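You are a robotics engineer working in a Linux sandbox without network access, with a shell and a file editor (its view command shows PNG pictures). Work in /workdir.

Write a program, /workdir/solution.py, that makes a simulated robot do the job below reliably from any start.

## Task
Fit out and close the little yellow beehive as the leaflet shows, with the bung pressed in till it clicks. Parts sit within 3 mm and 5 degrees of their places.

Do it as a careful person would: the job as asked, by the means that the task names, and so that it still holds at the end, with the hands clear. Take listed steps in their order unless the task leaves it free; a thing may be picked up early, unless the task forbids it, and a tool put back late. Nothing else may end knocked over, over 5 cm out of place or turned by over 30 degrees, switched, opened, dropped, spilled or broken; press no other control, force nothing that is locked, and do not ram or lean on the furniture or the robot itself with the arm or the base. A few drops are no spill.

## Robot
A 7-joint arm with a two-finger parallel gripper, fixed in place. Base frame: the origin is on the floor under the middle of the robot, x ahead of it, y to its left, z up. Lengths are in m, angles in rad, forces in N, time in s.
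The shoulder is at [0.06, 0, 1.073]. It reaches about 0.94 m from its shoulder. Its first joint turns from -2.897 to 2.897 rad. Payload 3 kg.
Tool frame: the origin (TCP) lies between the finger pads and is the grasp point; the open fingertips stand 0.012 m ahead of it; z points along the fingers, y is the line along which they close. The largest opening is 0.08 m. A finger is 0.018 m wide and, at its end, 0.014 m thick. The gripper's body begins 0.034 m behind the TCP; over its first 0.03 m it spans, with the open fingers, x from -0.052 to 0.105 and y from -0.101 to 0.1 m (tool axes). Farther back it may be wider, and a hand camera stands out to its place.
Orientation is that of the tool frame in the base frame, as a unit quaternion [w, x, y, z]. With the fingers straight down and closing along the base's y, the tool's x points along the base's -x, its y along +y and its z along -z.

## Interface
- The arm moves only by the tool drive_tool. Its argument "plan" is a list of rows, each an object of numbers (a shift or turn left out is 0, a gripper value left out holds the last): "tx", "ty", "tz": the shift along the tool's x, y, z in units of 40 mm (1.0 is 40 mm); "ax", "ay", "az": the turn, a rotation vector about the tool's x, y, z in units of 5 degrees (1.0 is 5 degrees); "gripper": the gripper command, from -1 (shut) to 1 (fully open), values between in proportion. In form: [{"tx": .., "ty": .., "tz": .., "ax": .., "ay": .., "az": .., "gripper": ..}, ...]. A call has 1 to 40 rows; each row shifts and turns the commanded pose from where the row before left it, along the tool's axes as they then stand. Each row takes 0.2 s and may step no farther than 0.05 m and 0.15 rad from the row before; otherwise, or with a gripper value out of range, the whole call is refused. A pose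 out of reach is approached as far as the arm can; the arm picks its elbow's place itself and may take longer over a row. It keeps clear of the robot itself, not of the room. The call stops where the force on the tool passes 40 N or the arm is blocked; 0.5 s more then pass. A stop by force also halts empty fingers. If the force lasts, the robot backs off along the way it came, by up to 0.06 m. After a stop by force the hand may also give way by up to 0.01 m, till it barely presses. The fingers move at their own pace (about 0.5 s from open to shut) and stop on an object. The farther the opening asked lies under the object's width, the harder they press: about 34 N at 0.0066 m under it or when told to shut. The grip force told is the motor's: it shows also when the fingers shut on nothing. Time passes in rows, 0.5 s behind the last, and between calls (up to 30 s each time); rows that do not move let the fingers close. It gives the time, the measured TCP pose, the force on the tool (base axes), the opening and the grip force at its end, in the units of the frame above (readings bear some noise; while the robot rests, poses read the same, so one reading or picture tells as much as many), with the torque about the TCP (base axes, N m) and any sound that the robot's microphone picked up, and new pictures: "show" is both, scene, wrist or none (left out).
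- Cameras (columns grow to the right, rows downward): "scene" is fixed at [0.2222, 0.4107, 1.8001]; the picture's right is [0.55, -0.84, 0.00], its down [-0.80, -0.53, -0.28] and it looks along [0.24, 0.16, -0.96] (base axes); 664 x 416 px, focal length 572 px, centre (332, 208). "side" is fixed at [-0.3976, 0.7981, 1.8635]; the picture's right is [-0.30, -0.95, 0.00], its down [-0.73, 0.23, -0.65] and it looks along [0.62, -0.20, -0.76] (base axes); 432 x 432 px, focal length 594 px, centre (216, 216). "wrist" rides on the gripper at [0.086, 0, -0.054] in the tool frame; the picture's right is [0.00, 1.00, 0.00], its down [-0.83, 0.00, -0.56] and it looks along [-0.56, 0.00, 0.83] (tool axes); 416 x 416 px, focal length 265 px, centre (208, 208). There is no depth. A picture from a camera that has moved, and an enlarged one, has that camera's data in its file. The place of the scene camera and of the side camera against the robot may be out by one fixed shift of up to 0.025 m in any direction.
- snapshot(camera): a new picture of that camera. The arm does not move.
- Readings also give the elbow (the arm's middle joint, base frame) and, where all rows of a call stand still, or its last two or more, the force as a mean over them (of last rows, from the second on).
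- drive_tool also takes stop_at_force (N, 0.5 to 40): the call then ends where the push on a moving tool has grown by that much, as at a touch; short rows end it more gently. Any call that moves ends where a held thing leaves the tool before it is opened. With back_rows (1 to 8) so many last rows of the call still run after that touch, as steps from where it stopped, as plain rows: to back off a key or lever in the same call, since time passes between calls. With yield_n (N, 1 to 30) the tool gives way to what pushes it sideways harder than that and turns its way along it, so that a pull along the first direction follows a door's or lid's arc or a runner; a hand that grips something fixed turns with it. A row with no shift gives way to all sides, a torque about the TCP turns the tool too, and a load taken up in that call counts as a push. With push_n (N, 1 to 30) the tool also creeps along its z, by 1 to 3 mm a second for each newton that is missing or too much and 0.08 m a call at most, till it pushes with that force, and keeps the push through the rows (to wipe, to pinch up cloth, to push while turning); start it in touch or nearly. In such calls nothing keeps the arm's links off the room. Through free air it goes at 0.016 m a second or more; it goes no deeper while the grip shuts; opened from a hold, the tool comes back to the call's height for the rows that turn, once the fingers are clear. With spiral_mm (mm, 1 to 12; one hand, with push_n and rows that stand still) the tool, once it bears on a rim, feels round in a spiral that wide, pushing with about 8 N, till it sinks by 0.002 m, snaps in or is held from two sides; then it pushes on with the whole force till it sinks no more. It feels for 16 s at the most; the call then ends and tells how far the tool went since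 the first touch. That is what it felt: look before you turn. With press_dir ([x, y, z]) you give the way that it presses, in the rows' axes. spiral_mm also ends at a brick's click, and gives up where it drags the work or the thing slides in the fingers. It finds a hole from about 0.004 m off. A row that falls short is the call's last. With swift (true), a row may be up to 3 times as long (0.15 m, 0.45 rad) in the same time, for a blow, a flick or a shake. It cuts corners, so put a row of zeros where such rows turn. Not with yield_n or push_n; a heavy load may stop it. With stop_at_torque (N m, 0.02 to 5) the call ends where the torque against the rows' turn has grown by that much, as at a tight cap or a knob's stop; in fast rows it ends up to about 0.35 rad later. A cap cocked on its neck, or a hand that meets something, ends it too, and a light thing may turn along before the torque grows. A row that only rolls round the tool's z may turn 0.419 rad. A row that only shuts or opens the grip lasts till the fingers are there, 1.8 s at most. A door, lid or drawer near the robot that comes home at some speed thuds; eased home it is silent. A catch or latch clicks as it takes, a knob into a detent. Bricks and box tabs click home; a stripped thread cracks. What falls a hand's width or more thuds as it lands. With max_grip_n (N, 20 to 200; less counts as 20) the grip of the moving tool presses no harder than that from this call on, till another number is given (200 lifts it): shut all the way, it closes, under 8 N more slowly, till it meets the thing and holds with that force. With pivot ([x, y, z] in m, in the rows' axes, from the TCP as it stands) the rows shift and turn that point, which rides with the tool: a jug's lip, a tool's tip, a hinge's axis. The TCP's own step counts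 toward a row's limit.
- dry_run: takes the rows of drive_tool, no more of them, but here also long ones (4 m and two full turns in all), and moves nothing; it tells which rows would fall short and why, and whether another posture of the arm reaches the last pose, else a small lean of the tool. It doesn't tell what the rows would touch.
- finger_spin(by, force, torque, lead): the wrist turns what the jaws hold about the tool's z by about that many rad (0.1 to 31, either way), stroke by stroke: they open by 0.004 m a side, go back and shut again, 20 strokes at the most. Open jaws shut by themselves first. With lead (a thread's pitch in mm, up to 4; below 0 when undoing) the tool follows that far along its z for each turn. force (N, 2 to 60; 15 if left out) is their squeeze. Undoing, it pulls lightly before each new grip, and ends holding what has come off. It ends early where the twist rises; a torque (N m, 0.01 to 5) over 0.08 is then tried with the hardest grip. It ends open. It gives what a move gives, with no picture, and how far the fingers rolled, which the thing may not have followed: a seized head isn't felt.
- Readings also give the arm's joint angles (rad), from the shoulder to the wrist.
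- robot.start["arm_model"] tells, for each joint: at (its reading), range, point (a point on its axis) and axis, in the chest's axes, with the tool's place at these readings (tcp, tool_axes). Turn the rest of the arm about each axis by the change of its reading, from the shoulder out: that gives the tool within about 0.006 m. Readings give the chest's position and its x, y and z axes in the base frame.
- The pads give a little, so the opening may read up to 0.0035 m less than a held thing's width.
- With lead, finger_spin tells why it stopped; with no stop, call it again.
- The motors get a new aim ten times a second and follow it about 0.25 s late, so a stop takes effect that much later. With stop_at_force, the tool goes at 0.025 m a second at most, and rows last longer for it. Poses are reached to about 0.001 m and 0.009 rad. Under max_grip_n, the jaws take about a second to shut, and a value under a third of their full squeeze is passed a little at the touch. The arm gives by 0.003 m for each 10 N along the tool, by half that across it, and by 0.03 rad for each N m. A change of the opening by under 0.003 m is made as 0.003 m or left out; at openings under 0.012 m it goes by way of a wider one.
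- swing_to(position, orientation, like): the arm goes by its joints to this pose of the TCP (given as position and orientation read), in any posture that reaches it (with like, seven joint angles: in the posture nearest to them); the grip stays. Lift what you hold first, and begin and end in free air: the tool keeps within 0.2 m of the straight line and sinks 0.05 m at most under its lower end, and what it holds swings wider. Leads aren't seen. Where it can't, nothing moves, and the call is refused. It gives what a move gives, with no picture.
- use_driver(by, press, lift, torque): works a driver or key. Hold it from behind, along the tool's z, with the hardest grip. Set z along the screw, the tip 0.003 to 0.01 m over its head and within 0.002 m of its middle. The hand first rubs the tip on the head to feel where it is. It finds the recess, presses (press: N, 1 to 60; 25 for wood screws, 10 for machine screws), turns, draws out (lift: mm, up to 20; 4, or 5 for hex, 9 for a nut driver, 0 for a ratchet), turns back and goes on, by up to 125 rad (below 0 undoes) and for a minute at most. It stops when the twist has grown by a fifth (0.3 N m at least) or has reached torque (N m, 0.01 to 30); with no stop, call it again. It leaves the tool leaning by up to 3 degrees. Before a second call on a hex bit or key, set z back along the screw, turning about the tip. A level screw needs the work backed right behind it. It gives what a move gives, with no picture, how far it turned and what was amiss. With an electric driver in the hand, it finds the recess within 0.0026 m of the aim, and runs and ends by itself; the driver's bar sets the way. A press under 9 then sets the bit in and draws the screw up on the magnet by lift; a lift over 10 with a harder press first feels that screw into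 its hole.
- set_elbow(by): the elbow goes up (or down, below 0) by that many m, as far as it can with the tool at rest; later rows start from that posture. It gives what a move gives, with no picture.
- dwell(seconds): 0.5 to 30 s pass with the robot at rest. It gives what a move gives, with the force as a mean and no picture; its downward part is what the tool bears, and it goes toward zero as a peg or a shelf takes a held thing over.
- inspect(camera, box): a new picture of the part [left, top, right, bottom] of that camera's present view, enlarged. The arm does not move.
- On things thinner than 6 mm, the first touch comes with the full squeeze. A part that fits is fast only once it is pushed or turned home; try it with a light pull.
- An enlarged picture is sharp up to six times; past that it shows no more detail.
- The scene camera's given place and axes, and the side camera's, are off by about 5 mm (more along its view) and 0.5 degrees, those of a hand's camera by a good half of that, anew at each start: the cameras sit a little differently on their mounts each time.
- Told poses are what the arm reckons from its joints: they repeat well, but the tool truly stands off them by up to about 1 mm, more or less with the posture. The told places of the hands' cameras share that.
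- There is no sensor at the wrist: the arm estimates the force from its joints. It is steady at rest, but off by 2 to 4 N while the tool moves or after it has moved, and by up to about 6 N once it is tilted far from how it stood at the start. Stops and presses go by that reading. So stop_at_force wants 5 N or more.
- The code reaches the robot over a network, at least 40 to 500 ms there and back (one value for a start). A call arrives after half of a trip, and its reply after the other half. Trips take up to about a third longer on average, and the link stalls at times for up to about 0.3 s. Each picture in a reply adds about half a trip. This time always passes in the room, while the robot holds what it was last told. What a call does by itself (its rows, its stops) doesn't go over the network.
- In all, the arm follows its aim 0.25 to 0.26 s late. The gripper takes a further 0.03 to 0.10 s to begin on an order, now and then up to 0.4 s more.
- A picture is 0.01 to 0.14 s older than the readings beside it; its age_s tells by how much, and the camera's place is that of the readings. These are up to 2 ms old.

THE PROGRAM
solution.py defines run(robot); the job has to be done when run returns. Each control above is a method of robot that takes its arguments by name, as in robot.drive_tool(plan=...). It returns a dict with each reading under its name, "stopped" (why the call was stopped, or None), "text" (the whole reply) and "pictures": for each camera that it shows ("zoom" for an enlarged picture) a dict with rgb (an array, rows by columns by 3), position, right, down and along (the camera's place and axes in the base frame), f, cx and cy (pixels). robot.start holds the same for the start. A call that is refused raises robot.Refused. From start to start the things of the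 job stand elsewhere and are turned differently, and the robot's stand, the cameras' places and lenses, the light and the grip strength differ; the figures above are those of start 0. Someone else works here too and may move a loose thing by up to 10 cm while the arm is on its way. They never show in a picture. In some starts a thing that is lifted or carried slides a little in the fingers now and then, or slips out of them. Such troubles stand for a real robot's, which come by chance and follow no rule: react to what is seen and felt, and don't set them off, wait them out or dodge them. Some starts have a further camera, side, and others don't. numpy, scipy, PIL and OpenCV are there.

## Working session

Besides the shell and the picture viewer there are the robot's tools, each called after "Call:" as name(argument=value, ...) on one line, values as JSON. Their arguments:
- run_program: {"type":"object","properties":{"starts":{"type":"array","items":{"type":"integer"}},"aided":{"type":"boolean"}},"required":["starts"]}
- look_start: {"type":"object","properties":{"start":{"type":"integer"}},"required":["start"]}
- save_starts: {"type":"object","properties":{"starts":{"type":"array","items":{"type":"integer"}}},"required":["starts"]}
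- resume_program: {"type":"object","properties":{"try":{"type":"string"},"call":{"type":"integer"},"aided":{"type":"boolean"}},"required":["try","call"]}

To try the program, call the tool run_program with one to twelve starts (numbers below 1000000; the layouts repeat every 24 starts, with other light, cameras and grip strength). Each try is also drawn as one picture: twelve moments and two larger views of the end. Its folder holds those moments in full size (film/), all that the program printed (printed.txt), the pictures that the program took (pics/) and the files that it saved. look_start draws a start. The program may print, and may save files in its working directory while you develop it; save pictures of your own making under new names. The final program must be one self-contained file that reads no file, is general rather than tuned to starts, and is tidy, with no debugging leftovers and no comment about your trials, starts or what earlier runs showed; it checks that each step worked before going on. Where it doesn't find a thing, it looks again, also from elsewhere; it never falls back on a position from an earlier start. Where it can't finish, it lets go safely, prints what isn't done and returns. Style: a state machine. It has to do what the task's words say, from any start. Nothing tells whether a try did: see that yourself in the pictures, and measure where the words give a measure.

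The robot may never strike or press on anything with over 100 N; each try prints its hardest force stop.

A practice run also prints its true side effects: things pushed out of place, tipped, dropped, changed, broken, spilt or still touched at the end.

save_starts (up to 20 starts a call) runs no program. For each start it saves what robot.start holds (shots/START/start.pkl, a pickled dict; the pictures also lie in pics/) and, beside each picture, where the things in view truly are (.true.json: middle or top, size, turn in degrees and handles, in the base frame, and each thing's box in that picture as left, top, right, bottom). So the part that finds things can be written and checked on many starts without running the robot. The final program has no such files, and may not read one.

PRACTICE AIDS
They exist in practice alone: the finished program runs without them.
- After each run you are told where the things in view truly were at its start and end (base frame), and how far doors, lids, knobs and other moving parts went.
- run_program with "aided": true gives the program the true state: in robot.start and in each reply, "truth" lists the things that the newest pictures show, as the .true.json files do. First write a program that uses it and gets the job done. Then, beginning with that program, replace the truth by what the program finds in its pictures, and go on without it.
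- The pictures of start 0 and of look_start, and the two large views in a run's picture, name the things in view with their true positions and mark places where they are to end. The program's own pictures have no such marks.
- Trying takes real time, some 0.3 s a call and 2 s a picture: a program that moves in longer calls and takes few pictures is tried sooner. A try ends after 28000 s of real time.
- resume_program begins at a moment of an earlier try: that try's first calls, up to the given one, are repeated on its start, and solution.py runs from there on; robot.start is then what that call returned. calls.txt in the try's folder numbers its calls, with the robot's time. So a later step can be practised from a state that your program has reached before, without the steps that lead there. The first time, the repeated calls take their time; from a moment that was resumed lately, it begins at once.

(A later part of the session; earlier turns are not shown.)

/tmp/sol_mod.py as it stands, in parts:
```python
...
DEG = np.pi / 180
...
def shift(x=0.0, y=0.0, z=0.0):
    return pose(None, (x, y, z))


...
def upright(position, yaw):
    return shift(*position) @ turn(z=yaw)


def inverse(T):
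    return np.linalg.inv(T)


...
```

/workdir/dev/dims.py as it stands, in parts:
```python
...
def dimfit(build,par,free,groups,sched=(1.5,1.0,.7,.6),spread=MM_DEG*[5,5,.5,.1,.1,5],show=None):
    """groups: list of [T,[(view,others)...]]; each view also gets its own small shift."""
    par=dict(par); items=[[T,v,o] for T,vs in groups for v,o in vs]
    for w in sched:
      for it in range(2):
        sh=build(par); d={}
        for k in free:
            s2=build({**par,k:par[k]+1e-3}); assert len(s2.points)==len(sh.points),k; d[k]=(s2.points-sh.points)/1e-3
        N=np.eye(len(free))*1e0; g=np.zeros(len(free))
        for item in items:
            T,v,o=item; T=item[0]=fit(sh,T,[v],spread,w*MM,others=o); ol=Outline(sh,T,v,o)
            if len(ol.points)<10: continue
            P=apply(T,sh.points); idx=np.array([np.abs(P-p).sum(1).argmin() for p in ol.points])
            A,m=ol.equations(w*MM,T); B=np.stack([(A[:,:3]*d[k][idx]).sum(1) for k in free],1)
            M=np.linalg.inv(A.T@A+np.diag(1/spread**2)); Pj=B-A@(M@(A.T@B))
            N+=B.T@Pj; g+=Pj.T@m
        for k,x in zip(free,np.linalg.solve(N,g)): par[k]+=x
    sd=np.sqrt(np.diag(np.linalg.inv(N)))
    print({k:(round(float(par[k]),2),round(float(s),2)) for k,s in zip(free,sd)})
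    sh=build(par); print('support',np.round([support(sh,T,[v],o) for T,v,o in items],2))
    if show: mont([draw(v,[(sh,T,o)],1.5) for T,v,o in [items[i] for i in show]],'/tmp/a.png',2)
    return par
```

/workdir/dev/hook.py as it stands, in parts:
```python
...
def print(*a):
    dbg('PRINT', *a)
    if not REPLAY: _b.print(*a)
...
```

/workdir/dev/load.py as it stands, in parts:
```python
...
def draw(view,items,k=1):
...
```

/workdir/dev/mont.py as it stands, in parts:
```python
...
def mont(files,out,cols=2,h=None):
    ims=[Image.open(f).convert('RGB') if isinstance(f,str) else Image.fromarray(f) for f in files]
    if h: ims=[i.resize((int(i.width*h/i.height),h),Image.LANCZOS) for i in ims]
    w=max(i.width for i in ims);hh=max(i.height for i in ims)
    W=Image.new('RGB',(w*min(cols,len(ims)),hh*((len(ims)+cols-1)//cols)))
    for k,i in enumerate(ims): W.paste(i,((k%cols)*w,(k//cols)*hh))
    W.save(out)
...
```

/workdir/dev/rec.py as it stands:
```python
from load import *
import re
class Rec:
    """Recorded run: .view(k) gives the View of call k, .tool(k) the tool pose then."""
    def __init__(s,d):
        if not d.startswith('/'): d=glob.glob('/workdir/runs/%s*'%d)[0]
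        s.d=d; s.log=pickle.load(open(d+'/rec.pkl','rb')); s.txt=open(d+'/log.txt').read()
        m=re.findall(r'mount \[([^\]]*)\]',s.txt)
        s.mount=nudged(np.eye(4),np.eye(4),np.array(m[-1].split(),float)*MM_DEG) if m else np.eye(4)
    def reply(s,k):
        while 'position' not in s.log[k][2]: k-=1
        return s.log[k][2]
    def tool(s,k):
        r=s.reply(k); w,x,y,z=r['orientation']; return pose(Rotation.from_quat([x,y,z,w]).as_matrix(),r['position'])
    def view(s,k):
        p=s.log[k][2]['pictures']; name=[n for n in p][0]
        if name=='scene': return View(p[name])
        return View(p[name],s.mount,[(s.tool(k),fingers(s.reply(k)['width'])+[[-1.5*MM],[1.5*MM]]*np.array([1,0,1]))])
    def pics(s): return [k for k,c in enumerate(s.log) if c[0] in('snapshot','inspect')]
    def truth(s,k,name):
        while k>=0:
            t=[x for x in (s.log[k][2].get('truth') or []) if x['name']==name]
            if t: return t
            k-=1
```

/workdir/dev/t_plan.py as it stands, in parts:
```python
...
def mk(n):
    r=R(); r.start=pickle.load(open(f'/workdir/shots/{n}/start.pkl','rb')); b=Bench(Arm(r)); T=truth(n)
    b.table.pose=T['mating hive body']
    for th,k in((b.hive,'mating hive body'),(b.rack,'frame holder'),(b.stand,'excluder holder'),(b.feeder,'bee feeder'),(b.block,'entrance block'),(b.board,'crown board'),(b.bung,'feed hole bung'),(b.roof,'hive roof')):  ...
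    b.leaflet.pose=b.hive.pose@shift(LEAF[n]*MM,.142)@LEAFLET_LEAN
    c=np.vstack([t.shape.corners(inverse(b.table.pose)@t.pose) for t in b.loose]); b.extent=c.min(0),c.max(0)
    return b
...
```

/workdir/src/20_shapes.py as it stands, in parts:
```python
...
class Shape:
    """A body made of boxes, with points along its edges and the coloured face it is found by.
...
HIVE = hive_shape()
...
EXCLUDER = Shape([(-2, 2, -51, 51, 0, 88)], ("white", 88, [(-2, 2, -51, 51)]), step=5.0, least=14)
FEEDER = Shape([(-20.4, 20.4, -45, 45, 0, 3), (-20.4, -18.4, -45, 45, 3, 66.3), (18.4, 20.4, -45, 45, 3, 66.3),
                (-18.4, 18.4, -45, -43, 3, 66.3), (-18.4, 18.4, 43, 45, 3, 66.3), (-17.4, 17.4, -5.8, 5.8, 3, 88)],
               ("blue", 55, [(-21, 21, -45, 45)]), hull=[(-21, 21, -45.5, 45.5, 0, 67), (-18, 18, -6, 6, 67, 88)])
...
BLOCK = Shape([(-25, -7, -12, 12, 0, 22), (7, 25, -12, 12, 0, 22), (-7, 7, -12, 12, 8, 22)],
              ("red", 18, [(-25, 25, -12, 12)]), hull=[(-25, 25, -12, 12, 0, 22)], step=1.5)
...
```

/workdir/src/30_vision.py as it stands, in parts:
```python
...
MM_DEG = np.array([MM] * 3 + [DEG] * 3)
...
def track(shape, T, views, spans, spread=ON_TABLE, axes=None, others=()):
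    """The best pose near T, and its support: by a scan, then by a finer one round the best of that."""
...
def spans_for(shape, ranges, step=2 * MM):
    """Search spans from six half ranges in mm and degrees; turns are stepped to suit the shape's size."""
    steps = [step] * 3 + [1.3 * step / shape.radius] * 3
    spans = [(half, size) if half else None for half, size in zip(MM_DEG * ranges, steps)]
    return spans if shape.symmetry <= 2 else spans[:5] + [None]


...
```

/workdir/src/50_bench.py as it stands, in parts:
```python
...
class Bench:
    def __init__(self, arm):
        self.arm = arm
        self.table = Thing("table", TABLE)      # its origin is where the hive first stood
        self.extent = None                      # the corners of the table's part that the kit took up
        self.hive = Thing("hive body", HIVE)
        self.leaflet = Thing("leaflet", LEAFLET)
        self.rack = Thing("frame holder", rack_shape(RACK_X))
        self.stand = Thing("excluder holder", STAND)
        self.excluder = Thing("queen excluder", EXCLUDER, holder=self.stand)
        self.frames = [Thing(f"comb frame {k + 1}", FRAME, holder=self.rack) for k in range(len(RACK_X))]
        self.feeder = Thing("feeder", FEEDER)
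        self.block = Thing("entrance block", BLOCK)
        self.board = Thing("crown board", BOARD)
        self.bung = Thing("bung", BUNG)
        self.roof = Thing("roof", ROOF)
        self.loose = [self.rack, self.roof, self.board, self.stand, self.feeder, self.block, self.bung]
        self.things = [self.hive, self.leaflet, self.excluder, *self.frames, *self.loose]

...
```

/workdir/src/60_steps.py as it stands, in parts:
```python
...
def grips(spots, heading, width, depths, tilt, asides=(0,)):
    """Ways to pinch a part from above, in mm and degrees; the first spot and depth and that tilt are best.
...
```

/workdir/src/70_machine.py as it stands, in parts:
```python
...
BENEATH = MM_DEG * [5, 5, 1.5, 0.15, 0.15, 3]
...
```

```bash
cd /workdir && dev/lg 015 "CHOOSE entrance"; grep "check\|mouth\|down" runs/015_start0/log.txt | cut -c1-110 | head -26
```

```text
[256] == CHOOSE entrance block
[256] plan 0.145 [0 -5.2 23.9] tilt 32 aside 0.000 
[260] follow entrance block 0.663 [0 0.2 0 0 0. 0.5] seen 1.000
[262] follow entrance block 0.653 [-0.2 0.5 0 0 0 0. ] seen 1.000
[268] at grasp [ 0.34 0.1 -0.16 0.19 -0.02 -0.23] [1.4 1.3 0.9]
[269] shut 49.300 [ 0.34 0.1 -0.16 0.19 -0.02 -0.23] [1.5 1.3 0.9]
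[276] held0 0.652 [-0.88 0.11 0.32 -0.12 0.09 0.02] seen 0.714
[276] held1 0.799 [ -7.67 0 6.13 -0.09 -16.43 0.05]
[276] follow hive body 0.855 [ 0.5 0.2 0.1 0 0 0 ] seen 0.705
[278] held0 0.844 [ -7.11 0.01 6. -0.1 -16.35 0.05] seen 0.796
[278] held1 0.998 [-2.08 0 1.75 -0.07 -0.26 0.07]
[278] follow hive body 0.967 [-0.3 0.4 -0.1 0 0 0 ] seen 0.548
[280] held0 0.896 [-1.28 0.07 1.17 -0.04 0.49 0.04] seen 0.694
[280] follow hive body 0.951 [ 0.3 0 0 0 0 0. ] seen 0.608
[282] held0 0.118 [-1.04 0.06 1.57 -0.04 0.34 0.04] seen 0.714
[282] held1 0.800 [ -9.82 0.07 0.74 -0.25 -14.63 0.11]
[282] follow hive body 0.601 [-0.4 -0.4 -0.2 0 0 0.1] seen 0.090
[283] STOP stopped in row 6: [0.3795, 0.563, 0.7912] [-1.0, 1.0, -0.1]
[286] held0 0.023 [ -9.73 0.07 0.84 -0.26 -14.61 0.11] seen 0.765
[286] held1 0.970 [ -2.12 0.06 2.14 -0.21 -10.18 0.1 ]
[286] follow hive body 0.942 [0 1.7 0.2 0 0. -0.3] seen 0.508
[288] held0 0.942 [ -3.39 0.05 2.83 -0.31 -11.35 0.13] seen 0.704
[288] follow hive body 0.944 [ 0.1 0 0.1 0 0 0 ] seen 0.585
[290] held0 0.691 [ -2.02 0.05 2.39 -0.48 -10.67 0.19] seen 0.694
[290] follow hive body 0.699 [-0.3 0.2 0 0 0 0 ] seen 0.105
[296] mouth [ 0.24 -0.23 7.97 -0.53 0.21 0.01]
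[297] STOP stopped in row 7: [0.3811, 0.5646, 0.7749] [-0.8, 0.3, -0.2]
[297] down [ 0.03 -0.03 -1.73 -0.53 0.21 0.01] [-0.8 0.3 -0.2]
[304] follow hive body 0.925 [ 0.2 -0.3 0 0 0 0 ] seen 0.687
[304] check seat 0.488 [-0.2 0 0.01 0 -0.02 -0.01] telling 0.419
[304] follow entrance block 0.982 [-1.8 1.6 -3.3 0.3 0.5 0.2] seen 0.663
[304] check [-1.81 1.61 -3.27 0.26 0.5 0.2 ]
[304] == CHOOSE crown board
[304] plan 2.349 [ 49. -41.2 21.6] tilt 12 aside -0.012 
[308] follow crown board 0.908 [ 0.1 -0.2 0.2 0 0. 0 ] seen 0.978
[310] follow crown board 0.961 [-0.3 0.3 -0.1 0 0 0 ] seen 0.631
[318] at grasp [ 0.32 0.04 0.11 0.32 -0.6 -0.07] [-2.1 0.9 -0.7]
[319] shut 13.600 [ 0.72 0.4 -0.11 0.3 -0.6 0.08] [-1.4 1.6 0 ]
[325] held0 0.826 [-0.19 0.07 0.23 -0.26 0.39 0.05] seen 0.378
[325] held1 0.951 [-0.21 0.02 0.07 -0.42 0.48 0.04]
[325] follow hive body 0.000 [ 0 0. 0 0 0 -0.] seen 0.000
[327] held0 0.969 [-0.19 0.11 0.22 -0.35 0.78 0.14] seen 0.371
[327] follow hive body 0.000 [ 0 0. 0 0 0 -0.] seen 0.000
[332] mouth [-0.34 0.21 5.07 -0.36 0.56 -0.18]
[333] STOP stopped in row 6: [0.4626, 0.5348, 0.8616] [-2.0, 0.0, 0.8]
[333] down [-0.33 0.51 0.33 -0.18 0.37 -0.31] [-2. 0 0.8]
[338] follow hive body 0.481 [-0.3 0.2 -0.2 0 0. 0 ] seen 0.082
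[338] check seat 0.973 [-0.23 -0.01 0.16 -0.02 0.12 -0.18] telling 0.424
[338] follow crown board 0.973 [-0.1 0 0.4 -0.1 0 -0.2] seen 1.000
[338] check [-0.11 0 0.45 -0.1 0.04 -0.18]
[338] == CHOOSE bung
[338] plan 0.096 [ 0 0. 20.5] tilt 0 aside 0.000 
[341] follow bung 0.974 [ 0.3 -0.7 0.1 0 0 0 ] seen 1.000
[343] follow bung 0.901 [ 0.2 -0.1 -0.1 0 0 0 ] seen 1.000
[353] at grasp [-0.02 -0.29 0.38 -0.34 -0.69 0.34] [-0.8 0 0.7]
[354] shut 36.000 [-0.02 -0.29 0.48 -0.34 -0.69 0.34] [-0.8 -0.1 0.7]
[359] held0 0.821 [ 0.16 0.08 -0.63 -0.02 -1.06 0 ] seen 0.885
[359] follow crown board 0.962 [ 0.1 -0.2 0.4 0 0. -0.2] seen 0.593
[361] held0 0.903 [ 0.35 0.05 -0.34 0.03 -1.06 0 ] seen 0.872
[361] follow crown board 0.914 [-0.2 -0.1 0 0 0 0. ] seen 0.542
[370] mouth [-0.72 0.02 8.44 -0.53 0.3 0.17]
[371] STOP stopped in row 6: [0.4564, 0.5986, 0.8614] [-1.0, 1.1, 1.9]
[371] down [-0.56 -0.25 1.44 -0.53 0.3 0.17] [-1. 1.1 1.9]
[371] == PRESS bung
[372] SOUND heard snap
[372] pressed -0.457 [-6.8 -7.1 23.8] clock: 718.4
position: [0.4566, 0.5989, 0.8595]
orientation: [0.004, 0.965, -0.261, 0.005]
force: [-6.8, -7.1, 23.8]
ft_torque: [-0.2, 0.09, -0.05]
width: 0.0362
gripper_force: 34.2
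joint angles: [0.826, 0.789, 0.206, 1.464, -0.199, 0.916, -1.517]
elbow: [0.2379, 0.2178, 1.239]
joints allow a turn about the tool's z of: [4.014, -2.443]
chest position: [-0.0003, -0.0007, 1.073]
chest axes: [[1.0, 0.0, 0.0005], [0.0, 1.0, 0.0006], [-0.0005, -0.0006, 1.0]]
heard: snap
[377] follow crown board 0.984 [-0.6 -0.8 0 0 0 0 ] seen 0.726
[377] check seat 0.888 [-0.17 0.07 0.01 -0.01 -0.02 0 ] telling 0.405
[377] follow bung 0.905 [ 0.1 0 0.4 -0.5 -0.1 0 ] seen 1.000
[377] check [ 0.06 0.02 0.39 -0.52 -0.1 0 ]
[377] == CHOOSE roof
[377] plan 0.000 [-0.8 0 51.1] tilt 8 aside 0.000 
[380] follow roof 0.776 [ 0.9 0 -0.2 0 0 -0.1] seen 0.886
[382] follow roof 0.932 [ 2. -0.5 0.6 0 0. 0.1] seen 0.623
[388] at grasp [ 0.13 -0.04 -0.46 -0.86 -0.17 -0.14] [-0.4 0.9 0 ]
[389] shut 20.000 [0 -0.33 -0.48 -0.37 -0.14 0.26] [-1.1 -1.1 -0.2]
[395] held0 0.796 [ 0.92 0.05 0.23 0.01 -0.23 0.07] seen 0.431
[395] follow crown board 0.000 [ 0 0. 0 0 0 -0.] seen 0.000
[404] mouth [ 0.15 0.14 33.99 -0.83 0.64 -0.13]
[405] down [-0.65 0.21 -1.51 -0.24 0.14 -0.19] [-0.9 0.1 2.6]
[410] follow crown board 0.000 [ 0 0. 0 0 0 -0.] seen 0.000
[410] check seat 0.395 [-0.38 -0.29 -0.07 -0.05 0.03 0.35] telling 0.532
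[410] follow roof 0.889 [ 1. 1.9 -3.5 -0.4 0.1 -0.2] seen 1.000
[410] check [ 1. 1.86 -3.52 -0.4 0.06 -0.17]
[410] == CHOOSE 
[410] == FINISH 
[56] mouth [ 0.08 -0.39 92.91 -0.09 -0.09 -0.12]
[58] down [ 0.8   0.35  0.41 -0.23 -0.15 -0.13] [-1.7  0.9  1.4]
[63] check seat 0.441 [-0.    0.15 -0.01 -0.   -0.03  0.01] telling 0.459
[63] check [ 1.49 -0.13  3.38 -0.65  0.31 -0.91]
[94] mouth [-0.8  -0.42 94.73 -0.2   0.23  0.33]
[96] down [ 0.02 -0.89  0.73 -0.16  0.12  0.34] [-2.   0.5  0.9]
[101] check seat 0.570 [ 0.29  0.06 -0.01  0.   -0.05  0.15] telling 0.207
[101] check [ 0.47  0.53 -1.58  0.87 -0.32  0.12]
[130] mouth [ 0.19 -0.31 11.13 -0.06 -0.05  0.24]
[131] down [ 0.18 -0.31  6.03 -0.06 -0.05  0.24] [-0.9  2.3 -1.2]
[136] check seat 1.000 [-0.59 -0.17  0.09  0.01 -0.01  0.03] telling 0.560
[136] check [-1.36 -0.14  0.44  0.08  0.68  0.01]
[162] mouth [-0.16 -0.5  11.24 -0.31  0.04 -0.17]
[163] down [-0.   -0.06  1.84 -0.31  0.04 -0.17] [-2.4  0.3  3.5]
[176] mouth [ 0.14  0.18 11.08  0.15  0.   -0.13]
[177] down [ 0.15  0.48  1.28  0.15  0.   -0.13] [-2.4  0.5  1.4]
[182] check seat 1.000 [-0.6  -0.14  0.07  0.   -0.06 -0.03] telling 0.566
[182] check [ 6.6   2.35  7.59 -0.09 -0.84 -0.07]
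[212] mouth [ 0.09  0.2  11.51  0.03  0.02  0.09]
[213] down [-0.39  0.72  1.11  0.03  0.02  0.09] [-1.3  0.3  0.9]
[218] check seat 1.000 [-0.13 -0.41  0.02  0.02  0.05 -0.01] telling 0.565
[218] check [ 1.6   0.68  3.05  0.06  0.46 -0.05]
[250] mouth [ 0.32  0.28 11.39  0.16 -0.09  0.08]
[251] down [ 0.65  0.15  7.89  0.07 -0.31  0.08] [-1.2 -1.9  3.2]
[256] check seat 0.990 [-0.48 -0.49  0.04  0.03 -0.03  0.13] telling 0.567
[256] check [-1.41 -0.46  0.25  0.11  0.66  0.13]
```

View /workdir/runs/015_start0/film.png

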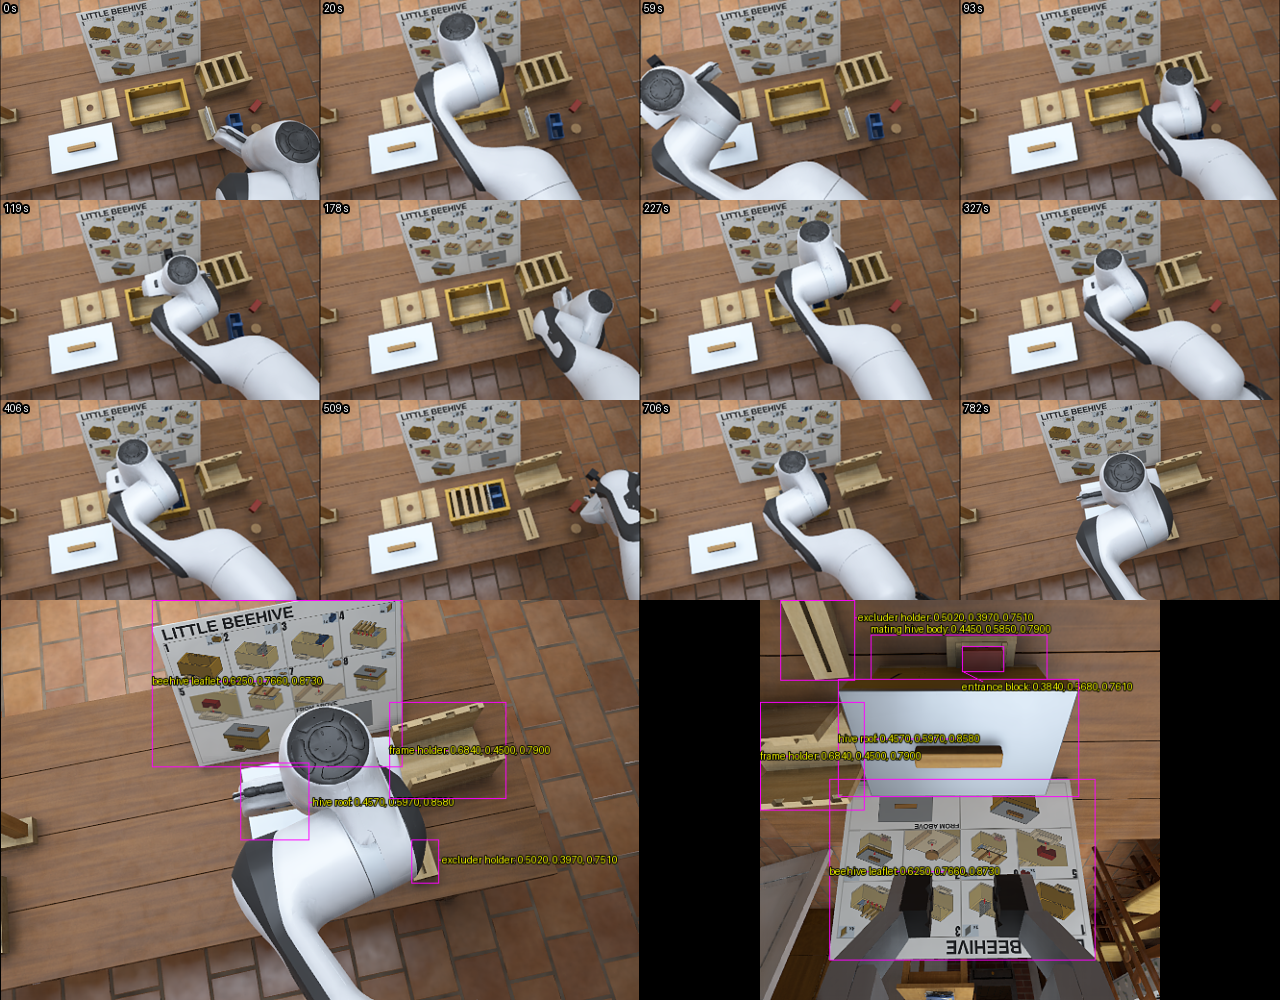

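```bash
cd /workdir/dev && python - <<'EOF'
from dims import *
r=Rec('015')
print([ (t['name'],t['size'],t['foot_top_z']) for n in ('entrance block','hive roof','feed hole bung','crown board','excluder holder') for t in r.truth(21,n)])
B=upright((0.663,0.2798,0.7396),172.3*DEG); H=upright((0.4575,0.5975,0.7396),-45*DEG)
g=[g for g in grips([(0, -y, 22) for y in (2, 4, 6, 8, 10)], 90, 50, (13, 9), 24) if abs(g.tool[1,3]+.0052)<2e-4 and abs(g.tool[2,3]-.0239)<2e-4][0]
ims=[]
for k in (260,262):
    v=r.view(k); T,s=track(BLOCK,B,[v],spans_for(BLOCK,(6,6,0,0,0,5))); ims.append(draw(v,[(BLOCK,T)],1))
for k in (276,280,282,290):
    v=r.view(k); ims.append(draw(v,[(BLOCK,r.tool(k)@inverse(g.tool))],1))
v=r.view(304); Hh,s=track(HIVE,H,[v],spans_for(HIVE,(6,6,0,0,0,2)),BENEATH); ims.append(draw(v,[(BLOCK,Hh@shift(-.03,-.073,.01),[(Hh,HIVE.boxes)])],1))
for k,sh,T in ((63,EXCLUDER,shift(.046,0,.01)),(101,FEEDER,shift(.073,0,.01))):
    v=r.view(k); Hh,s=track(HIVE,H,[v],spans_for(HIVE,(6,6,0,0,0,2)),BENEATH); ims.append(draw(v,[(sh,Hh@T,[(Hh,HIVE.boxes)])],1))
mont(ims,'/tmp/a.png',3)
EOF
```

```text
[('entrance block', [0.05, 0.024, 0.022], [0.74, 0.762]), ('hive roof', [0.241, 0.143, 0.057], [0.74, 0.797]), ('feed hole bung', [0.038, 0.038, 0.018], [0.74, 0.757]), ('crown board', [0.218, 0.12, 0.02], [0.74, 0.76]), ('excluder holder', [0.048, 0.12, 0.022], [0.74, 0.762])]
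```

View /tmp/a.png

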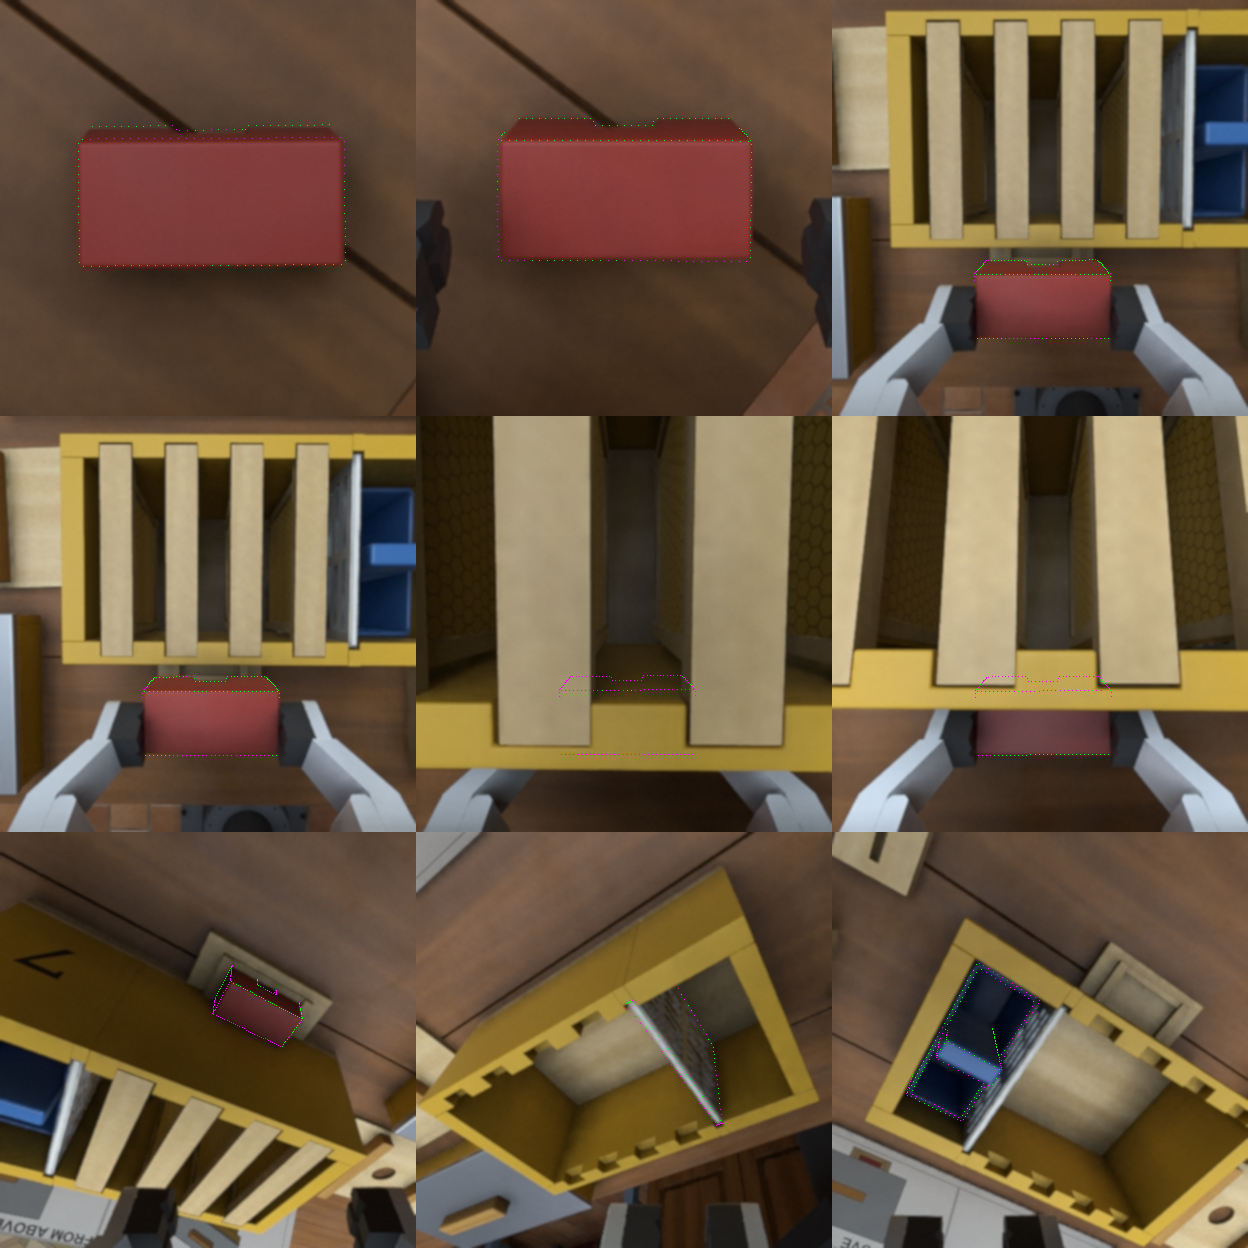

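```bash
cd /workdir/dev && python - <<'EOF'
from dims import *
r=Rec('015')
B=upright((0.663,0.2798,0.7396),172.3*DEG); H=upright((0.4575,0.5975,0.7396),-45*DEG)
def block(p):
    a,b,h,w,n=p['a'],p['b'],p['h'],p['w'],p['n']
    return Shape([(-a,-w,-b,b,0.3,h),(w,a,-b,b,0.3,h),(-w,w,-b,b,n,h)],step=1.013)
g=[g for g in grips([(0, -y, 22) for y in (2, 4, 6, 8, 10)], 90, 50, (13, 9), 24) if abs(g.tool[1,3]+.0052)<2e-4 and abs(g.tool[2,3]-.0239)<2e-4][0]
v=r.view(304); Hh,s=track(HIVE,H,[v],spans_for(HIVE,(6,6,0,0,0,2)),BENEATH)
G=[[B,[(r.view(k),()) for k in (260,262)]],[r.tool(276)@inverse(g.tool),[(r.view(276),())]],[r.tool(280)@inverse(g.tool),[(r.view(280),())]],[Hh@shift(-.03,-.073,.01),[(v,[(Hh,HIVE.boxes)])]]]
dimfit(block,dict(a=24.8,b=11.8,h=21.8,w=7,n=8),['a','b','h','w','n'],G,spread=MM_DEG*[3,3,.2,.1,.1,3])
def roof(p): return Shape([(-p['a'],p['a'],-p['b'],p['b'],0,p['h']),(-p['c'],p['c'],-p['d'],p['d'],p['h'],p['H'])],step=3.013)
R0=upright((0.1687,0.7357,0.7396),135.7*DEG); R1=upright((0.4573,0.597,0.8296),-45.4*DEG)
ov=[k for k in r.pics() if 12<k<=21]
G=[[R0,[(r.view(k),()) for k in (380,382,ov[-1])]],[R1,[(r.view(410),())]]]
dimfit(roof,dict(a=120.5,b=71.5,h=35,c=49.7,d=9.8,H=56.5),['a','b','h','c','d','H'],G,sched=(3,2,1.5,1,.7),spread=MM_DEG*[3,3,.2,.1,.1,3],show=(0,1,2,3))
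def bung(p): return Shape([],rings=[(p['r'],p['h']),(p['R'],p['l'])],hull=[(-18.5, 18.5, -9, 9, 0, 17.5)],blind=[(-17, 17, -7, 7, 6, 17), (-7, 7, -17, 17, 6, 17), (-13, 13, -13, 13, 6, 17)],step=3.013)
U=upright((0.5864,0.2363,0.7396),0)
G=[[U,[(r.view(k),()) for k in (341,343)]],[upright((.456,.598,.8396),0),[(r.view(377),())]]]
dimfit(bung,dict(r=18.4,h=17.5,R=18.5,l=6),['r','h','R','l'],G,spread=MM_DEG*[3,3,.2,.1,.1,3])
def board(p): return Shape([(-p['a'],p['a'],-p['b'],p['b'],0,p['t']),(-p['o'],-p['i'],-p['l'],p['l'],p['t'],p['h']),(p['i'],p['o'],-p['l'],p['l'],p['t'],p['h'])],rings=[(p['r'],p['t']+.05)],step=3.013)
G=[[upright((0.3048,0.8167,0.7396),137.1*DEG),[(r.view(k),()) for k in (308,310)]],[upright((.4565,.598,.8396),-45*DEG),[(r.view(k),()) for k in (338,)]]]
dimfit(board,dict(a=109,b=60,t=6,o=56,i=42,l=56,h=20,r=13.4),['a','b','t','o','i','l','h','r'],G,spread=MM_DEG*[3,3,.2,.1,.1,3])
EOF
```

```text
{'a': (24.62, 0.09), 'b': (11.59, 0.05), 'h': (22.32, 0.34), 'w': (7.23, 0.34), 'n': (9.3, 0.59)}
support [1.   1.   0.98 0.97 0.97]
{'a': (119.46, 0.25), 'b': (70.45, 0.18), 'h': (36.5, 0.41), 'c': (49.23, 0.29), 'd': (9.78, 0.1), 'H': (57.0, 0.52)}
support [1.   0.89 1.   0.94]
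{'r': (18.61, 0.11), 'h': (16.77, 0.53), 'R': (18.8, 0.21), 'l': (6.31, 0.73)}
support [1.   0.89 0.84]
{'a': (109.17, 0.23), 'b': (60.04, 0.14), 't': (5.93, 0.4), 'o': (55.82, 0.17), 'i': (42.4, 0.14), 'l': (55.9, 0.23), 'h': (19.86, 0.39), 'r': (13.49, 0.1)}
support [0.97 1.   0.98]
```

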